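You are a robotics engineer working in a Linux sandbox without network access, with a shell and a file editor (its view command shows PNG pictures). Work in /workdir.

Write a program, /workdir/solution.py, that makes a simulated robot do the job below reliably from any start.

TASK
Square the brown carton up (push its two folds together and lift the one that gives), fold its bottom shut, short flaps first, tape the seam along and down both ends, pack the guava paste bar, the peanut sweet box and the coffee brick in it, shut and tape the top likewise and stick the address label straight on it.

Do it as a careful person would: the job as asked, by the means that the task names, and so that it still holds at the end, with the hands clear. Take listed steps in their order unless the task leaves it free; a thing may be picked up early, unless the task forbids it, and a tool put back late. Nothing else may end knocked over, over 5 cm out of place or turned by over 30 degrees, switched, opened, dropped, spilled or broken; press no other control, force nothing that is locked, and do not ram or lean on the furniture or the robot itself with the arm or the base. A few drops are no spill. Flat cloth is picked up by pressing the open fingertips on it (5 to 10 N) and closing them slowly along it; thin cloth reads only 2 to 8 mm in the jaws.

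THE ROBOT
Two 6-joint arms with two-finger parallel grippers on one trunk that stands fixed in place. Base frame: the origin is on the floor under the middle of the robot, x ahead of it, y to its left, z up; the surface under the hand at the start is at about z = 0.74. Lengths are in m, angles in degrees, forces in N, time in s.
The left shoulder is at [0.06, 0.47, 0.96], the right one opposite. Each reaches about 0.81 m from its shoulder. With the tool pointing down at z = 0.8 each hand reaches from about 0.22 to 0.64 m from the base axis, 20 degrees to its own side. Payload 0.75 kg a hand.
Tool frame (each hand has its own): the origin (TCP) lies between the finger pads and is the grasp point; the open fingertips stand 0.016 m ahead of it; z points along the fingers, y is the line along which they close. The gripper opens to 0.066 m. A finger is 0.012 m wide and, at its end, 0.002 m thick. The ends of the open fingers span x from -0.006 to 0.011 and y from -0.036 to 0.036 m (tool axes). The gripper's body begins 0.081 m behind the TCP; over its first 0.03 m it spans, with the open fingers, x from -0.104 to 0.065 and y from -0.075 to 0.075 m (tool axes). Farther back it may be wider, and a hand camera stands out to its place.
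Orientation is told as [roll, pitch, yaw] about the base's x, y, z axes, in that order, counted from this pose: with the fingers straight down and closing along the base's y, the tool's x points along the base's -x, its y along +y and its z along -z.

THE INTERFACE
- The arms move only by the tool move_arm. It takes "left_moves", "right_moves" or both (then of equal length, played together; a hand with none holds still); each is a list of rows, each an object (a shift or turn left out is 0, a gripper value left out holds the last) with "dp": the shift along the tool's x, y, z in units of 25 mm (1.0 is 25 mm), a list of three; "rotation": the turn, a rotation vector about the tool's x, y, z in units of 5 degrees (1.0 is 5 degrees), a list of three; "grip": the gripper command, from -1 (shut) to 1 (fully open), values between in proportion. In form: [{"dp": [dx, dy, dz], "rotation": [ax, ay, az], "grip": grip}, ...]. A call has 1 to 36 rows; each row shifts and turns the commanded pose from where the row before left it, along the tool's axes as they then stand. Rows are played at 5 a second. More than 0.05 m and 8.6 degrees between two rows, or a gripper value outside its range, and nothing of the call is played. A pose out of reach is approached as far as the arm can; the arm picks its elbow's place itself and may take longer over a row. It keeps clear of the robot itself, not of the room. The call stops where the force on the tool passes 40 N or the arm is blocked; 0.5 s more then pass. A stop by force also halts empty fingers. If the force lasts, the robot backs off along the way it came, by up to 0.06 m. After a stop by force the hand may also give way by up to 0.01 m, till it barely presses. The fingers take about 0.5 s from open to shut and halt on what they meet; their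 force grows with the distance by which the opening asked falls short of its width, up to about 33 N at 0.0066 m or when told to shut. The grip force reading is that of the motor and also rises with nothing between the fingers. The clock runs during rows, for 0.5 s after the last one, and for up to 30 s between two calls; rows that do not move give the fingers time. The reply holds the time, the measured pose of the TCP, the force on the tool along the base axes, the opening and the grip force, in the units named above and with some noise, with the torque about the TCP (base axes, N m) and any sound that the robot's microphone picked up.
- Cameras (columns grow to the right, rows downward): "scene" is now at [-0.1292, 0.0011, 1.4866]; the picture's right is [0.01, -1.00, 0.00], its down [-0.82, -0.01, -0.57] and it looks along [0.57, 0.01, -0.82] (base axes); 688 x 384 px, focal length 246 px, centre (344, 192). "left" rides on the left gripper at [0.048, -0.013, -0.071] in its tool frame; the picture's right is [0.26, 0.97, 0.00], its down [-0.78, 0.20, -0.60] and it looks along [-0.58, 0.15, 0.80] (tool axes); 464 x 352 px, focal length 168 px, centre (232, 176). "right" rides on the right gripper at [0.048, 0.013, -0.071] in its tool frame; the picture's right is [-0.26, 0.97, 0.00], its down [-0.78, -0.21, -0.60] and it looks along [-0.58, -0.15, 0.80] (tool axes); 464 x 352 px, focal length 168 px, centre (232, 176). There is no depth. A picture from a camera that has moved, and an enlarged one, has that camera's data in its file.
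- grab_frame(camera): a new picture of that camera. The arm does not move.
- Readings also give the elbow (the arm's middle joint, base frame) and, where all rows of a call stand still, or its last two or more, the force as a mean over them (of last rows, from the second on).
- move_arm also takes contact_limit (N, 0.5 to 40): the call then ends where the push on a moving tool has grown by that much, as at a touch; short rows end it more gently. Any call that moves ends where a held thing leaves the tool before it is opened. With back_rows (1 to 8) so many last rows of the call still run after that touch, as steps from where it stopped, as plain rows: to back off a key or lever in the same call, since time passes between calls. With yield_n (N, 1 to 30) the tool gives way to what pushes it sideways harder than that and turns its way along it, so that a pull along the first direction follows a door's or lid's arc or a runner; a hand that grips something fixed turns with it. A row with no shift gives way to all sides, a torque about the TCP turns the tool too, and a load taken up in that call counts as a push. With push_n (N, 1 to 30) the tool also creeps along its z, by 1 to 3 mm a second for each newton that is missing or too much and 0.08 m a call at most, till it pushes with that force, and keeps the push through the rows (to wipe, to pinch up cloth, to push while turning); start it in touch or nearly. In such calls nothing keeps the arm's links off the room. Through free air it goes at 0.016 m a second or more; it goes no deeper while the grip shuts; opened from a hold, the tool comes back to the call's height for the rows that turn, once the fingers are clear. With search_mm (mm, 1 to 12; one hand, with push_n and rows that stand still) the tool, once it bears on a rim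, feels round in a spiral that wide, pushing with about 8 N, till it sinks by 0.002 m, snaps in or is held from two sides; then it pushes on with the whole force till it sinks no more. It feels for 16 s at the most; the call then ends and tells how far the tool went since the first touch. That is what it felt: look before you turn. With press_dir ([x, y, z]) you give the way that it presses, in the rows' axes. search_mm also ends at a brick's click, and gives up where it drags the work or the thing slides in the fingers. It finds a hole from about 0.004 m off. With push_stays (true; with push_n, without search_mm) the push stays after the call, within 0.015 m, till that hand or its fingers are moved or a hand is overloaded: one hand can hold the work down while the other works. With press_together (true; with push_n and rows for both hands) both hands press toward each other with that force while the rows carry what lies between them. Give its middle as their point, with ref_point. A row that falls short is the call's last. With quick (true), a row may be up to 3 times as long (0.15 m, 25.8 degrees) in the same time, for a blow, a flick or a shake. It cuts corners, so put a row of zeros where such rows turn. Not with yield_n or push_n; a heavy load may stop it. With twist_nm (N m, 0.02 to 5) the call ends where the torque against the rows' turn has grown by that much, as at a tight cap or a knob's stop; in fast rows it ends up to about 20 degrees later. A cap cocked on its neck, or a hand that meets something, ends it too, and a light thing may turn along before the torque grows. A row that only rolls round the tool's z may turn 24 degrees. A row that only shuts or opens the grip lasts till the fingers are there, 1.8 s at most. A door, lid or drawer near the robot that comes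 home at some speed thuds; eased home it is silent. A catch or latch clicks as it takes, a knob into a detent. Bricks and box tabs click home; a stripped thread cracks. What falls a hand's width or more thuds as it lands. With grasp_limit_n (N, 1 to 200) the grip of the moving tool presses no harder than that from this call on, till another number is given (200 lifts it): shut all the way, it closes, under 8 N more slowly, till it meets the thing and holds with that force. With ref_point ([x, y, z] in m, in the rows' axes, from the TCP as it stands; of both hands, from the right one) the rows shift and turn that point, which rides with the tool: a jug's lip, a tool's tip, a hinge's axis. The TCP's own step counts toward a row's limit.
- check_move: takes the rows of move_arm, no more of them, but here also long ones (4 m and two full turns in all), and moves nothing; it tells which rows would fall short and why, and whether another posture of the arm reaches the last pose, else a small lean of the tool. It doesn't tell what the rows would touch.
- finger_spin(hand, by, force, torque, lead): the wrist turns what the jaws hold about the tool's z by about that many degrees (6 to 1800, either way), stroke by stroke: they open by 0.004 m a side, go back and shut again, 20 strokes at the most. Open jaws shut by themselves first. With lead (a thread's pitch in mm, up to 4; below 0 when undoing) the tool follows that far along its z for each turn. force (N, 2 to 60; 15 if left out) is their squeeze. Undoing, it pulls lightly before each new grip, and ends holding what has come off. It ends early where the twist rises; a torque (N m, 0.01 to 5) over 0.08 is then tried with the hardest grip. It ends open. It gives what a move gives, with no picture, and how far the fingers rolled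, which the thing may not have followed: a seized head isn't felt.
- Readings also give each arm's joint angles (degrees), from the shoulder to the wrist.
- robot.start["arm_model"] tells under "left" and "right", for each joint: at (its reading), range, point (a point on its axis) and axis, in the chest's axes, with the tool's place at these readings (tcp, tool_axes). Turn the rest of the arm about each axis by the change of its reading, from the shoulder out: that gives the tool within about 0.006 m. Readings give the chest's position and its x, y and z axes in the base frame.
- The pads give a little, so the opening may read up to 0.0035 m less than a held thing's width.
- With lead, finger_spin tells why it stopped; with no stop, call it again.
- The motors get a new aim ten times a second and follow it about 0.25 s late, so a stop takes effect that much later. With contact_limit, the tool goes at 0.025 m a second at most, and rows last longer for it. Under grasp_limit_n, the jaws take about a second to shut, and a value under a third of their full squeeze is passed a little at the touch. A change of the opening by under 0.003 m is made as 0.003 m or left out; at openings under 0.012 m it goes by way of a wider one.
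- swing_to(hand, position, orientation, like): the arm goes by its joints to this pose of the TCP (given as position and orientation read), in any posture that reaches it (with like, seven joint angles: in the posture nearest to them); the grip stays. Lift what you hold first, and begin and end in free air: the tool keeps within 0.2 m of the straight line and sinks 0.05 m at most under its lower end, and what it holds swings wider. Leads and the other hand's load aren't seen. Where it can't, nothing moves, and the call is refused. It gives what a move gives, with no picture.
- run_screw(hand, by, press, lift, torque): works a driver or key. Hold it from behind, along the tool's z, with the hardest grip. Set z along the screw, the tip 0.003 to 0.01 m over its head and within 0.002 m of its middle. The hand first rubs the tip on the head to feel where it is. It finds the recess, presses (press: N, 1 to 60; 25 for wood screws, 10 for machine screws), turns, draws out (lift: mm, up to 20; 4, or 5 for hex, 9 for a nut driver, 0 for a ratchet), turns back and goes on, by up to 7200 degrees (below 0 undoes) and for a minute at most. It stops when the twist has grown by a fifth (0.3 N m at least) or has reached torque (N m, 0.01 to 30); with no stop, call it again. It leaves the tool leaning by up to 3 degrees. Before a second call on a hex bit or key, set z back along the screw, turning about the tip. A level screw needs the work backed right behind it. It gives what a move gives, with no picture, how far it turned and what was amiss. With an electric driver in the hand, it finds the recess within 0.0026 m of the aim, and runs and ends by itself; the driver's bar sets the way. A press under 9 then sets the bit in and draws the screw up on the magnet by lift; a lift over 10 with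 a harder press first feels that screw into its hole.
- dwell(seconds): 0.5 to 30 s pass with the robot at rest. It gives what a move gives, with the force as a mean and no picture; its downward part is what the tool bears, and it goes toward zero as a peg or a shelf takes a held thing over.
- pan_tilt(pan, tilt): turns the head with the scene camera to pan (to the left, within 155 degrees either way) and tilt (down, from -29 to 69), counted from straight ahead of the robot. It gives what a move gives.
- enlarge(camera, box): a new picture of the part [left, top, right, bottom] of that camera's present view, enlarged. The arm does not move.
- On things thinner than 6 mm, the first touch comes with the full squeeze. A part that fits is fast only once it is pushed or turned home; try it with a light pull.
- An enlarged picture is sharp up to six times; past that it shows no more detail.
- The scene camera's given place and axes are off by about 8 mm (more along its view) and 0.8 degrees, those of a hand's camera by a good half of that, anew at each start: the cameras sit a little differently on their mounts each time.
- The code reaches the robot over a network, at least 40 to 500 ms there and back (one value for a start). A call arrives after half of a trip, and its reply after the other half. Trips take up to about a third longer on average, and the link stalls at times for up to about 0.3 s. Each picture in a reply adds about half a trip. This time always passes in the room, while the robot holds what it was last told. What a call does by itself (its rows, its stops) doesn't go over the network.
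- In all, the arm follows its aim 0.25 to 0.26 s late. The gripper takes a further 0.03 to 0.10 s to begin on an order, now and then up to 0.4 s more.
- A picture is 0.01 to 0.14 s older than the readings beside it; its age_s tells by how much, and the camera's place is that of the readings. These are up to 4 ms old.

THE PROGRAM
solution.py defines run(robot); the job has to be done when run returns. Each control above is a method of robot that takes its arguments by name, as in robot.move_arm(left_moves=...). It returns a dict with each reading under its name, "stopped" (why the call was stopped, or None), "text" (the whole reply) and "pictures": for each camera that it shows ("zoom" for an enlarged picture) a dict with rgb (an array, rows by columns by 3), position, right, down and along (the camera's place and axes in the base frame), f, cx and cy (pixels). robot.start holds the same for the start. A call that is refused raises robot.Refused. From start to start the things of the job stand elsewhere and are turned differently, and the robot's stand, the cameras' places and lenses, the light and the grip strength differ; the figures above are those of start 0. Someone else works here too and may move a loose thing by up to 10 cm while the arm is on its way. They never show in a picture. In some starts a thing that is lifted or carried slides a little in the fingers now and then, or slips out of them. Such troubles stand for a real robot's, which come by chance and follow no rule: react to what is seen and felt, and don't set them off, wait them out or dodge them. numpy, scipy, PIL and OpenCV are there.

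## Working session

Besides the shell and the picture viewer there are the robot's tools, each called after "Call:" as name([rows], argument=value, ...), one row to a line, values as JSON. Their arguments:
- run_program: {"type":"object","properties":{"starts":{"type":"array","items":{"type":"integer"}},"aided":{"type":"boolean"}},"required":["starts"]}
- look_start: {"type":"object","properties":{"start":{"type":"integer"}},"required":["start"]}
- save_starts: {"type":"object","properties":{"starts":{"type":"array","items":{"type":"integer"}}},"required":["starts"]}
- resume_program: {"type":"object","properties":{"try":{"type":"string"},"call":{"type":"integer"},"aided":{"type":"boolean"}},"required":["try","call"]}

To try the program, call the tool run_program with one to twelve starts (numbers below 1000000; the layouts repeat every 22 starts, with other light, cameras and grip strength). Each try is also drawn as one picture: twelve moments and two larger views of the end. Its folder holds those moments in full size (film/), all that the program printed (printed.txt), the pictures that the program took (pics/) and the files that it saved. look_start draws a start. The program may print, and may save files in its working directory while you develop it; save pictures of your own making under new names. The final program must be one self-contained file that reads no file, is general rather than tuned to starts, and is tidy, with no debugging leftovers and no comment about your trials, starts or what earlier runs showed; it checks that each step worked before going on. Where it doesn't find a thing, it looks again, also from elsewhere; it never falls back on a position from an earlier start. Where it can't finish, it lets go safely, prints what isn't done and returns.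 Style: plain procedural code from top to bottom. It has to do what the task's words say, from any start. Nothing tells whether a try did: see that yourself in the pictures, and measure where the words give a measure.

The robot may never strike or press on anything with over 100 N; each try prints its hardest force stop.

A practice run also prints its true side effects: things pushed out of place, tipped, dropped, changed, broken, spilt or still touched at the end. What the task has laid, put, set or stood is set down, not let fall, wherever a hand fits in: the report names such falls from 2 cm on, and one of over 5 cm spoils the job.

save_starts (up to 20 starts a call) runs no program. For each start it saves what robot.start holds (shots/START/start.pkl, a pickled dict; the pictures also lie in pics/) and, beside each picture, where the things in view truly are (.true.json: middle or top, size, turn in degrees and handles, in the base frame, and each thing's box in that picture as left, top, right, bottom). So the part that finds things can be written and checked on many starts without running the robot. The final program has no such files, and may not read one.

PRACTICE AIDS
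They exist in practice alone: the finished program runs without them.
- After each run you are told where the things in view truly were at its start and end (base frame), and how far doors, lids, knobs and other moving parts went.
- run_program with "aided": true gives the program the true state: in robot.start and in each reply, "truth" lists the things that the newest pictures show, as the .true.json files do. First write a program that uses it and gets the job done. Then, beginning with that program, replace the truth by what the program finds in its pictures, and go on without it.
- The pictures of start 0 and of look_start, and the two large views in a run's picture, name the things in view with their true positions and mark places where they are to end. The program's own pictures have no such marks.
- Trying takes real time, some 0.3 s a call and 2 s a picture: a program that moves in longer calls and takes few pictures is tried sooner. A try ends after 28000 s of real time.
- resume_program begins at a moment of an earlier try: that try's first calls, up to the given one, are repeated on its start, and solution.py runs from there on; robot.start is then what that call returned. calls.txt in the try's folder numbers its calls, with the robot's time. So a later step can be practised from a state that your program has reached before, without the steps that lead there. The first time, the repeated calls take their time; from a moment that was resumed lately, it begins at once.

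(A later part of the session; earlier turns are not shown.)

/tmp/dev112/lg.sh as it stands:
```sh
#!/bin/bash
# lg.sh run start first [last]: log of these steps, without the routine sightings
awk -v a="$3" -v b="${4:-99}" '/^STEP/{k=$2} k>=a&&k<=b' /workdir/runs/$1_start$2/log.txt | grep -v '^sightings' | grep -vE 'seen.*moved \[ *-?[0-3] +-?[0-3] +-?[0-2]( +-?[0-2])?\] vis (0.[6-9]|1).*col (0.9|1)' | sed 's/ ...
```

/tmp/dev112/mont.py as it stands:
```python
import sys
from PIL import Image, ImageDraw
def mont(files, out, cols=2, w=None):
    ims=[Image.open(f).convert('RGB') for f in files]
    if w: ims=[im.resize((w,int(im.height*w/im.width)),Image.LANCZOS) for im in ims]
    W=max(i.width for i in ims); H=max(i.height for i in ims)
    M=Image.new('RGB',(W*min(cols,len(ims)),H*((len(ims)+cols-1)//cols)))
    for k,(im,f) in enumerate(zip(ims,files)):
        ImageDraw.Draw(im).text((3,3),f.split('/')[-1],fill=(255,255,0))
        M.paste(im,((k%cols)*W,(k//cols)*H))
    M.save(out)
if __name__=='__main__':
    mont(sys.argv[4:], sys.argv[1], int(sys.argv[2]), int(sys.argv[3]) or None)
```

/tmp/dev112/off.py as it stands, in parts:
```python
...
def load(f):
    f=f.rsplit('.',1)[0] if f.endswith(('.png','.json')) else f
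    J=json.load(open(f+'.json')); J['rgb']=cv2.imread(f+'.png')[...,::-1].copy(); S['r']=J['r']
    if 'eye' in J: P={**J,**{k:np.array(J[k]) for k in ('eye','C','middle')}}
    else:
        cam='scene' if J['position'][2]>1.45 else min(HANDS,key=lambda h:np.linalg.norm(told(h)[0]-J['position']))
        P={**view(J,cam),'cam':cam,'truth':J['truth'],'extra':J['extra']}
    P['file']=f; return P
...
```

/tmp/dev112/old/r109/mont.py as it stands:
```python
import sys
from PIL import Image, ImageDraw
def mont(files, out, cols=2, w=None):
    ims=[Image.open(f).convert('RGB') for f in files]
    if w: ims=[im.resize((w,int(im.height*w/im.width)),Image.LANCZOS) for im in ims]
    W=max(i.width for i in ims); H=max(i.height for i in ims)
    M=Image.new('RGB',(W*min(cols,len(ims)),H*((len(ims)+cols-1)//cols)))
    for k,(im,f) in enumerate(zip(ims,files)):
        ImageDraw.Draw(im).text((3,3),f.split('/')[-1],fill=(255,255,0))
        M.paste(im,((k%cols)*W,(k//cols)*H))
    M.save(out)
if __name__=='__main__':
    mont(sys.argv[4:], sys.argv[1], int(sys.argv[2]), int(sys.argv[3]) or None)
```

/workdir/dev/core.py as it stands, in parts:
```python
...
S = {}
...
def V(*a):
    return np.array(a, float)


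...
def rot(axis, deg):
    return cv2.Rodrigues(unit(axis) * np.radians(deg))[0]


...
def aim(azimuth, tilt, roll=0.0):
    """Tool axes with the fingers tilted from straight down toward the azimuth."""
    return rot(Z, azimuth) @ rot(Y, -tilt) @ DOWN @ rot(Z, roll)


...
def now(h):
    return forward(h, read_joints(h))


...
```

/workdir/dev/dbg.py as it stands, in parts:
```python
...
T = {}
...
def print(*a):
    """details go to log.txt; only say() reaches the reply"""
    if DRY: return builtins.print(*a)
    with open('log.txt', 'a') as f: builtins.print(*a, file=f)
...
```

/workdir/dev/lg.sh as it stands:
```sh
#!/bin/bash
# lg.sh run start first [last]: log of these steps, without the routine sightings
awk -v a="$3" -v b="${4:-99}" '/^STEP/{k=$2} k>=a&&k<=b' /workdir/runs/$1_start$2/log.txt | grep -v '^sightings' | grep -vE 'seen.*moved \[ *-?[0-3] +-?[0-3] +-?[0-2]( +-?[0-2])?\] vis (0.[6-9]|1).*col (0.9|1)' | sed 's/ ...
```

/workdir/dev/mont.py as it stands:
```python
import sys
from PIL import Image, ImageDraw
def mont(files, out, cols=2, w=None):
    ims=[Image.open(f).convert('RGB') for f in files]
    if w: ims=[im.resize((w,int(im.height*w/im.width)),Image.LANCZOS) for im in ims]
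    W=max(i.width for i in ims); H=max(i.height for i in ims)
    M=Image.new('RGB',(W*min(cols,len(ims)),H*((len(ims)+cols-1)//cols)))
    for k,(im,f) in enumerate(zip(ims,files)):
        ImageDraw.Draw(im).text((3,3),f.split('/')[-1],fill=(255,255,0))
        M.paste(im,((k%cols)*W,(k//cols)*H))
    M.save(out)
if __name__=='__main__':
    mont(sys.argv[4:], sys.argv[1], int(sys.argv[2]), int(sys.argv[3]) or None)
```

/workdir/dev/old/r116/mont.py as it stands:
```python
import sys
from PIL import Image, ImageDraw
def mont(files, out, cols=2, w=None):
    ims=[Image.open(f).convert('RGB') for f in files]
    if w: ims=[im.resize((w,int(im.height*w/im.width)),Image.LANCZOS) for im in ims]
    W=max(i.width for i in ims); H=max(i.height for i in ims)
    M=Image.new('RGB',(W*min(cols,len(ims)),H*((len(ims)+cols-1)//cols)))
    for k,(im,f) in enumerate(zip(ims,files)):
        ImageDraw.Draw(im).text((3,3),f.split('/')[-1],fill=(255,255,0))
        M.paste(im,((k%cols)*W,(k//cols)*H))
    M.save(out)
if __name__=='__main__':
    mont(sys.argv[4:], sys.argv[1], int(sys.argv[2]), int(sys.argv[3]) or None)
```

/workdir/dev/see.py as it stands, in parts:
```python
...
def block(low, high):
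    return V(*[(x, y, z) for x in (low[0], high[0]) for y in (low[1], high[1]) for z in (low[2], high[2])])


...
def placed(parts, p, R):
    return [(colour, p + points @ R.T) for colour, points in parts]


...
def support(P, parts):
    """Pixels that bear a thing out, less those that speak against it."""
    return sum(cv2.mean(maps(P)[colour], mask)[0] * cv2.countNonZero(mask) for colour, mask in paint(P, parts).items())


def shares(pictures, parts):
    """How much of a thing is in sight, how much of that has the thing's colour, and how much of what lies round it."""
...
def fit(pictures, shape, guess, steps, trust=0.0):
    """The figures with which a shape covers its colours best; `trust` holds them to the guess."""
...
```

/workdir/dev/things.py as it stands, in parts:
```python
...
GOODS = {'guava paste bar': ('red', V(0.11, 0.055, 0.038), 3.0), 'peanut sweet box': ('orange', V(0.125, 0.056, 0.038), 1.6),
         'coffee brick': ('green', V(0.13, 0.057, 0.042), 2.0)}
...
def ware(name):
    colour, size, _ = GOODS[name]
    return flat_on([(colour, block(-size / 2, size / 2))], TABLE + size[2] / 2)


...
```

```bash
cd /workdir/dev; cat > k64.py <<'P'
exec(open('off.py').read())
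import re
def calof(P):
    o,m=P['cal']; S['offset']={k:V(*v) for k,v in o.items()}
P=load('../runs/117_start14/s19_poor_green1'); 
m=(P['rgb']==(0,255,0)).all(-1).astype(np.uint8); P['rgb']=cv2.inpaint(P['rgb'],m,2,cv2.INPAINT_TELEA)
sh=ware('coffee brick')
for tr in (400,100,40,10):
    x=fit([P],sh,V(0.645,0.313,48),V(0.008,0.008,4),tr); print(tr,x*(1000,1000,1),np.round(shares([P],sh(*x)),2))
# seat
def seat(P,name,guesses):
    calof(P); p,R=now('left'); colour,size,_=GOODS[name]
    def shape(ahead, up, pitch): return placed([(colour, block(-size / 2, size / 2) + V(ahead, 0, up))], p, R @ aim(0, 20).T @ rot(Y, pitch))
    xs=[fit([P], shape, V(a, size[2] / 2 - 0.035, b), V(0.005, 0.004, 5), trust=20) for a,b in guesses]
    return [(np.round(x*(1000,1000,1)).astype(int).tolist(),int(support(P,shape(*x))/100),np.round(shares([P],shape(*x))[1:],2).tolist()) for x in xs]
for f in sorted(glob.glob('../runs/117_*/s*_entry.json')):
    P=load(f); T=P['truth']; name=max(GOODS,key=lambda n:T[n]['centre'][2] if n in T else 0)
    print(f[8:22],name[:6],T[name]['tilt'],*seat(P,name,[(0.002,0),(-0.03,-60),(0.03,60)]))
P
python3 k64.py | sed 's/, /,/g'
```

```text
400 [647.49 310.95  49.28] [1.   0.74 0.  ]
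100 [644.29 305.04  51.61] [1.   0.75 0.  ]
40 [611.67 264.73  50.89] [1.   0.89 0.  ]
10 [611.69 264.06  51.32] [1.   0.89 0.  ]
117_start10/s1 guava  10 ([5,-20,0],214,[0.93,0.0]) ([-25,-11,-63],148,[0.86,0.44]) ([38,-36,64],172,[0.91,0.15])
117_start10/s1 peanut 10 ([-10,-14,0],327,[0.94,0.17]) ([-45,-3,-12],328,[0.95,0.25]) ([36,-39,65],263,[0.94,0.39])
117_start10/s1 coffee 10 ([1,-19,0],349,[0.98,0.0]) ([-32,-11,-10],334,[0.95,0.02]) ([37,-38,63],275,[0.92,0.28])
117_start13/s1 guava  10 ([2,-16,1],215,[0.91,0.0]) ([-33,5,-77],165,[0.91,0.42]) ([44,-34,81],189,[0.94,0.2])
117_start13/s1 peanut 10 ([-11,-17,1],302,[0.95,0.15]) ([-48,-4,-12],309,[0.95,0.08]) ([32,-40,61],236,[0.92,0.45])
117_start13/s1 coffee 10 ([1,-14,0],347,[0.97,0.0]) ([-48,1,-24],324,[0.95,0.23]) ([29,-35,59],278,[0.91,0.27])
117_start14/s1 guava  10 ([2,-21,1],242,[0.92,0.01]) ([-31,2,-71],192,[0.91,0.42]) ([35,-37,60],192,[0.9,0.2])
117_start14/s1 peanut 10 ([-10,-19,1],330,[0.96,0.2]) ([-42,-9,-9],331,[0.96,0.21]) ([40,-43,66],250,[0.93,0.44])
117_start14/s2 coffee 71 ([-6,-42,-22],148,[0.87,0.19]) ([-61,-5,-70],190,[0.98,0.0]) ([52,-25,47],109,[0.87,0.3])
117_start14/s2 coffee 50 ([-9,-29,-26],193,[0.88,0.14]) ([-58,-9,-48],225,[0.96,0.0]) ([57,-3,115],213,[0.93,0.11])
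117_start14/s2 coffee 42 ([-15,-28,-19],175,[0.85,0.17]) ([-58,-9,-39],204,[0.91,0.0]) ([54,-39,54],131,[0.9,0.34])
117_start16/s0 guava  16 ([5,-17,-10],179,[0.88,0.01]) ([-27,-6,-75],141,[0.86,0.37]) ([48,-26,79],143,[0.9,0.28])
117_start16/s1 peanut 10 ([-11,-16,1],326,[0.94,0.18]) ([-41,-7,-9],328,[0.95,0.21]) ([35,-40,63],251,[0.91,0.42])
117_start16/s1 coffee 9 ([1,-12,0],354,[0.93,0.0]) ([-49,-1,-20],331,[0.92,0.25]) ([31,-35,61],294,[0.89,0.25])
117_start18/s0 guava  10 ([1,-16,1],286,[0.91,0.0]) ([-52,4,-41],238,[0.86,0.32]) ([30,-34,58],244,[0.9,0.2])
117_start18/s1 peanut 10 ([-7,-17,-2],387,[0.97,0.03]) ([-30,-12,-7],386,[0.97,0.04]) ([41,-41,66],299,[0.93,0.35])
117_start19/s1 guava  11 ([3,-18,0],279,[0.9,0.0]) ([-41,0,-37],243,[0.85,0.21]) ([34,-32,62],239,[0.9,0.21])
117_start19/s1 peanut 11 ([-5,-13,-1],416,[0.97,0.02]) ([-22,-9,-5],417,[0.97,0.03]) ([37,-35,67],334,[0.93,0.42])
117_start19/s1 coffee 10 ([0,-9,0],450,[0.93,0.0]) ([-12,-7,-1],450,[0.93,0.0]) ([36,-36,71],401,[0.91,0.22])
117_start20/s1 guava  11 ([2,-14,1],243,[0.9,0.0]) ([-33,12,-83],180,[0.88,0.4]) ([41,-34,81],220,[0.94,0.2])
117_start20/s1 peanut 9 ([-10,-8,-7],391,[0.96,0.12]) ([-34,-3,-12],394,[0.96,0.09]) ([30,-39,59],316,[0.94,0.37])
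117_start20/s1 coffee 10 ([3,-13,1],386,[0.97,0.0]) ([-55,7,-32],344,[0.93,0.29]) ([30,-35,59],325,[0.91,0.22])
117_start21/s0 guava  10 ([1,-19,0],271,[0.93,0.02]) ([-39,-4,-29],246,[0.89,0.19]) ([37,-35,67],223,[0.92,0.24])
117_start21/s1 peanut 10 ([-3,-23,1],278,[0.94,0.42]) ([-53,3,-33],280,[0.92,0.19]) ([38,-35,59],223,[0.91,0.42])
117_start21/s1 coffee 10 ([0,-23,0],324,[0.97,0.0]) ([-33,-15,-9],317,[0.96,0.0]) ([42,-34,62],246,[0.91,0.34])
```

```bash
cd /workdir/runs; awk '/^STEP/{k=$2} k==8' 117_start14/log.txt | sed -n '8,17p' | cut -c1-150; grep -n "" 117_start14/calls.txt | sed -n '406,424p' | awk '{printf "%s %s %s | ",$1,$2,$4}'; echo; cd ../dev;  W=200 ./lg.sh 117 18 8 8 | head -8; python3 mont.py /tmp/m.png 3 440 ../runs/117_start18/s*poor_green1.png
```

```text
shut 614s |l 643 309 768 lag 3,-1,7 F-3,1,4 w57.4  
   seen brown5 scene [423  -3  -1] moved [0 0 0] vis 0.91 col 0.97 spilt 0.00
   seen brown5 scene [423  -3  -1] moved [0 0 0] vis 0.76 col 0.90 spilt 0.00
   seen brown5 scene [424  -3  -1   5] moved [-9 15 15  5] vis 0.76 col 0.91 spilt 0.00
   seen brown5 scene [424  -3  -1   5] moved [-28   2   0   5] vis 0.91 col 0.97 spilt 0.00
   seen brown5 scene [424  -3  -1   5] moved [0 1 0 0] vis 0.91 col 0.98 spilt 0.00
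   seat [  1.802 -28.566 -15.589]
  stop: row 7 (left hand): passed its limit at 40 N 
TROUBLE #423 641s a move was cut short (stopped in row 7 (left hand): the force on the tool passed its limit at 40 N (the readings are from after the 
at 641s |l 449 -9 849 lag 0,0,0 F2,-5,3 w57.0 |r 384 -529 1099 lag 2,1,-0 F-0,1,-0  
406:406 615.0 move_arm | 407:407 616.6 move_arm | 408:408 616.7 enlarge | 409:409 618.5 swing_to | 410:410 620.2 move_arm | 411:411 620.3 enlarge | 412:412 620.6 grab_frame | 413:413 620.8 enlarge | 414:414 622.0 move_arm | 415:415 624.1 swing_to | 416:416 624.2 grab_frame | 417:417 624.5 enlarge | 418:418 624.8 enlarge | 419:419 632.9 move_arm | 420:420 636.7 move_arm | 421:421 636.8 grab_frame | 422:422 639.6 move_arm | 423:423 641.4 move_arm | 424:424 641.6 enlarge | 
STEP 8 #324 630s packing the coffee brick [[0.423712022692938, 0.0006985123545139982, -0.7403772748379275], 0.1025, 0, 0, 0, [0.488768989463153, -0.302814784865905, 6.2012534511260355]]
 seen green1 scene [714 164 126] moved [14 -9 -9] vis 0.86 col 0.83 spilt 0.06
 seen green1 scene [715 164 128] moved [1 0 1] vis 0.86 col 0.83 spilt 0.07
 seen green1 left [699 159 123] moved [-17 -5 -4] vis 0.92 col 0.90 spilt 0.46
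TROUBLE #330 637s something was moved while the hand was on its way | pack:1416 pick:1347 draw_near:1329 stays:723
at 637s |l 707 166 821 lag -1,2,-2 F-5,2,2 w34.0 |r 384 -528 1098 lag 2,1,-0 F1,-1,0 
 seen green1 scene [713 165 125] moved [13 -8 5] vis 0.87 col 0.82 spilt 0.04
 seen green1 scene [713 165 126] moved [1 1 1] vis 0.87 col 0.82 spilt 0.04
```

View /tmp/m.png

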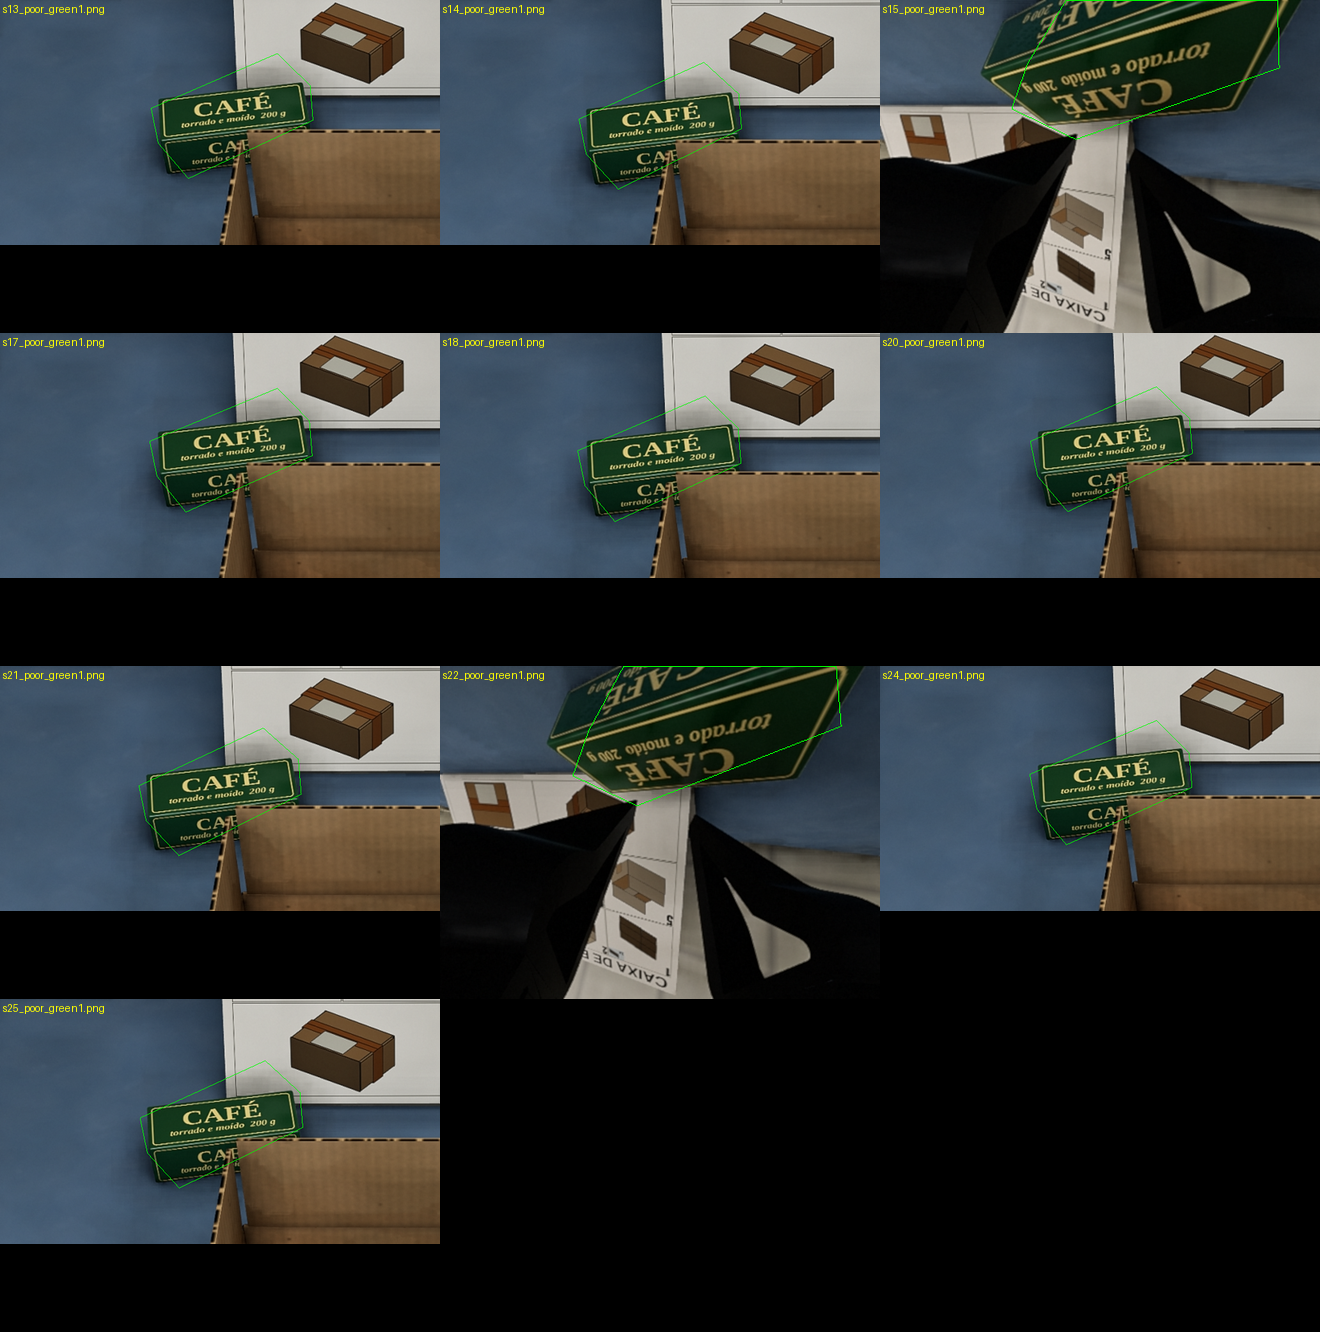

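```bash
cd /workdir/dev; W=170 ./lg.sh 117 10 1 1 | grep -v clamp | head -34; W=170 ./lg.sh 117 20 1 1 | grep -v clamp | head -42 | cut -c1-130; python3 mont.py /tmp/m.png 3 480 ../runs/117_start10/s0[2-5]*.png ../runs/117_start20/s*trouble.png ../runs/117_start19/s*trouble.png
```

```text
STEP 1 #38 66s squaring the carton up []
 seen red3 scene [ 386 -270 -7] moved [2 4 3] vis 0.99 col 0.96 spilt 0.05
 seen orange1 scene [413 361 81] moved [1 0 6] vis 0.97 col 0.96 spilt 0.00
 seen green1 scene [614 368 26] moved [ 6 2 -4] vis 0.96 col 0.98 spilt 0.00
 seen brown1 scene [372 113 27] moved [19 -9 -3] vis 0.97 col 0.99 spilt 0.02
 room [ 0.372 0.115 26.465] [0.011 0.025] [ 0.375 0.125 10. ] [0.034 0.011]
onflat 82s |l 329 192 766 lag 3,-1,-1 F-6,6,18 |r 472 -96 771 lag -1,1,-6 F-10,-8,18 in[327, 98, 828] -63.0 
slid 86s |l 364 209 766 lag -6,-1,-2 F-3,1,4 |r 419 -107 771 lag -7,1,-7 F8,6,1 in[337, 116, 828] -78.0 
 seen brown1 scene [387 123 11] moved [19 -4 1] vis 0.97 col 0.99 spilt 0.00
 room [ 0.387 0.123 10.962] [0.037 0.008] [ 0.387 0.123 10.962] [0.037 0.008]
table 100s |l 362 259 758 lag -1,1,3 F3,-4,-1 |r 469 -161 777 lag 1,-5,-6 F2,3,9 
squeezed 104s |l 359 253 759 lag 3,-2,1 F-4,17,3 |r 469 -153 771 lag -1,-3,0 F0,-21,7 in[336, 119, 830] -78.0 
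 7 420 0 5.6
 14 420 2 12.6
 24 420 7 22.5
 36 420 17 33.3
 50 420 46 54.5
 62 420 84 74.8
 72 420 97 80.4
upright5 117s |l 429 150 786 lag -9,-11,-1 F1,10,2 |r 424 -87 946 lag -8,-14,-31 F-4,-8,22 lw=99 in[378, 7, 847] -92.0 
press 119s |l 428 149 786 lag -8,-10,-1 F0,8,2 |r 423 -87 946 lag -7,-13,-31 F-1,-4,16 lw=99 in[379, 6, 847] -93.0 
over 133s |r 406 44 925 lag 15,-16,-8 F-2,1,10 lw=112 in[378, 73, 828] -93.0 
 seen brown1 scene [427 65 -3 57] moved [15 18 -3 -3] vis 0.96 col 0.99 spilt 0.05
square 140s lw=55 in[378, 73, 828] -93.0 
TROUBLE #94 140s the carton does not stay square | erect:1507 square:863
at 140s |l 420 288 908 lag 0,-4,-4 F1,-0,-2 |r 415 -236 1043 lag 6,-5,7 F7,6,2 
 seen orange1 scene [413 361 81] moved [ 1 -1 6] vis 0.97 col 0.96 spilt 0.00
 seen green1 scene [614 368 26] moved [ 6 2 -4] vis 0.95 col 0.99 spilt 0.00
 seen brown1 scene [449 77 20] moved [12 -9 0] vis 0.96 col 0.91 spilt 0.56
 seen brown1 scene [448 80 20] moved [11 -6 0] vis 0.96 col 0.91 spilt 0.55
 seen brown1 left [394 45 73] moved [ -1 -51 33] vis 0.97 col 0.98 spilt 0.43
 seen brown1 right [368 66 88] moved [-27 -30 48] vis 0.80 col 1.00 spilt 0.00
 seen brown1 right [376 66 88] moved [8 0 0] vis 0.80 col 1.00 spilt 0.00
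 room [ 0.376 0.066 88.076] [0.095 0.155] [ 0.375 0.116 10. ] [0.043 0.015]
STEP 1 #38 58s squaring the carton up []
 seen red1 scene [340 336 95] moved [ 0 -2 5] vis 0.95 col 0.99 spilt 0.00
 seen orange1 scene [447 336 86] moved [ 2 -1 -4] vis 0.97 col 0.96 spilt 0.00
 seen brown1 scene [454 110 0] moved [18 1 0] vis 0.98 col 0.98 spilt 0.00
 room [0.454 0.11 0.213] [ 0.03 -0.008] [ 0.375 0.1 -5. ] [0.01 0.008]
onflat 70s |l 450 195 770 lag 1,-1,-5 F-12,8,20 |r 452 -124 773 lag 0,1,-8 F-13,-13,23 in[408, 110, 828] -90.0 
slid 74s |l 386 185 770 lag -7,-1,-5 F8,-2,1 |r 360 -133 773 lag -8,0,-9 F8,3,1 in[341, 103, 828] -94.0 
 seen brown1 scene [388 100 -4] moved [14 1 6] vis 0.96 col 0.99 spilt 0.00
 room [ 0.388 0.1 -3.815] [0.012 0.007] [ 0.388 0.1 -3.815] [0.012 0.007]
table 87s |l 396 237 761 lag 1,3,-0 F4,-4,0 |r 391 -205 768 lag 2,4,3 F2,1,2 
squeezed 90s |l 396 232 762 lag -0,-2,-2 F7,17,3 |r 394 -186 769 lag 0,-4,2 F-5,-21,12 in[340, 107, 829] -94.0 
 7 418 1 5.4
 14 418 2 12.1
 24 418 7 20.7
 36 418 23 35.1
 stop: row 4 (right hand): passed its limit at 40 N 
TROUBLE #80 97s a move was cut short (stopped in row 4 (right hand): the force on the tool passed its limit at 40 N (the readings 
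at 97s |l 402 219 764 lag 0,0,0 F2,1,-0 |r 392 -134 871 lag 0,0,0 F-1,-2,2 
 seen red1 scene [341 335 95] moved [ 0 -2 5] vis 0.95 col 0.99 spilt 0.00
 seen orange1 scene [447 336 86] moved [ 2 -1 -4] vis 0.97 col 0.96 spilt 0.00
 seen brown1 scene [396 121 -5] moved [13 7 5] vis 0.98 col 0.99 spilt 0.01
 room [ 0.396 0.121 -4.962] [ 0.027 -0.015] [ 0.375 0.101 -10. ] [0.011 0.008]
onflat 117s |l 399 207 769 lag 0,-2,-5 F-12,11,25 |r 373 -111 773 lag -1,-1,-8 F-10,-11,27 in[349, 126, 828] -97.0 
slid 120s |l 395 185 770 lag -10,-1,-5 F-1,6,11 |r 338 -130 773 lag -6,0,-9 F6,5,4 in[338, 109, 828] -102.0 
 seen brown1 scene [381 97 -12] moved [10 2 8] vis 0.93 col 0.99 spilt 0.00
 room [ 0.382 0.097 -11.617] [0.008 0.011] [ 0.382 0.097 -11.617] [0.008 0.011]
table 133s |l 410 234 762 lag -0,1,-1 F3,-3,2 |r 347 -201 769 lag -0,0,2 F2,2,2 
squeezed 136s |l 409 228 762 lag -1,-2,-2 F2,18,5 |r 349 -185 769 lag 1,-6,2 F-6,-18,18 in[336, 112, 829] -102.0 
 7 417 0 5.7
 14 417 2 12.3
 24 417 7 20.2
 36 417 22 33.9
 stop: row 3 (right hand): passed its limit at 40 N 
TROUBLE #129 143s a move was cut short (stopped in row 3 (right hand): the force on the tool passed its limit at 40 N (the reading
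at 143s |l 417 222 764 lag 0,0,0 F2,1,-0 |r 360 -137 863 lag 0,0,0 F1,0,0 
 seen red1 scene [341 336 95] moved [ 0 -2 5] vis 0.95 col 0.99 spilt 0.00
 seen orange1 scene [447 336 86] moved [ 2 -1 -4] vis 0.97 col 0.96 spilt 0.00
 seen brown1 scene [398 127 -9] moved [17 0 1] vis 0.98 col 0.99 spilt 0.00
 room [ 0.399 0.127 -9.245] [ 0.013 -0.02 ] [ 0.39 0.097 -5. ] [0.007 0.01 ]
 stop: row 5 (right hand): passed its limit at 42 N 
TROUBLE #157 163s a move was cut short (stopped in row 5 (right hand): the force on the tool passed its limit at 42 N (the reading
at 163s |l 410 212 770 lag 0,0,0 F1,-0,0 |r 357 -105 774 lag 0,0,0 F0,0,0 
```

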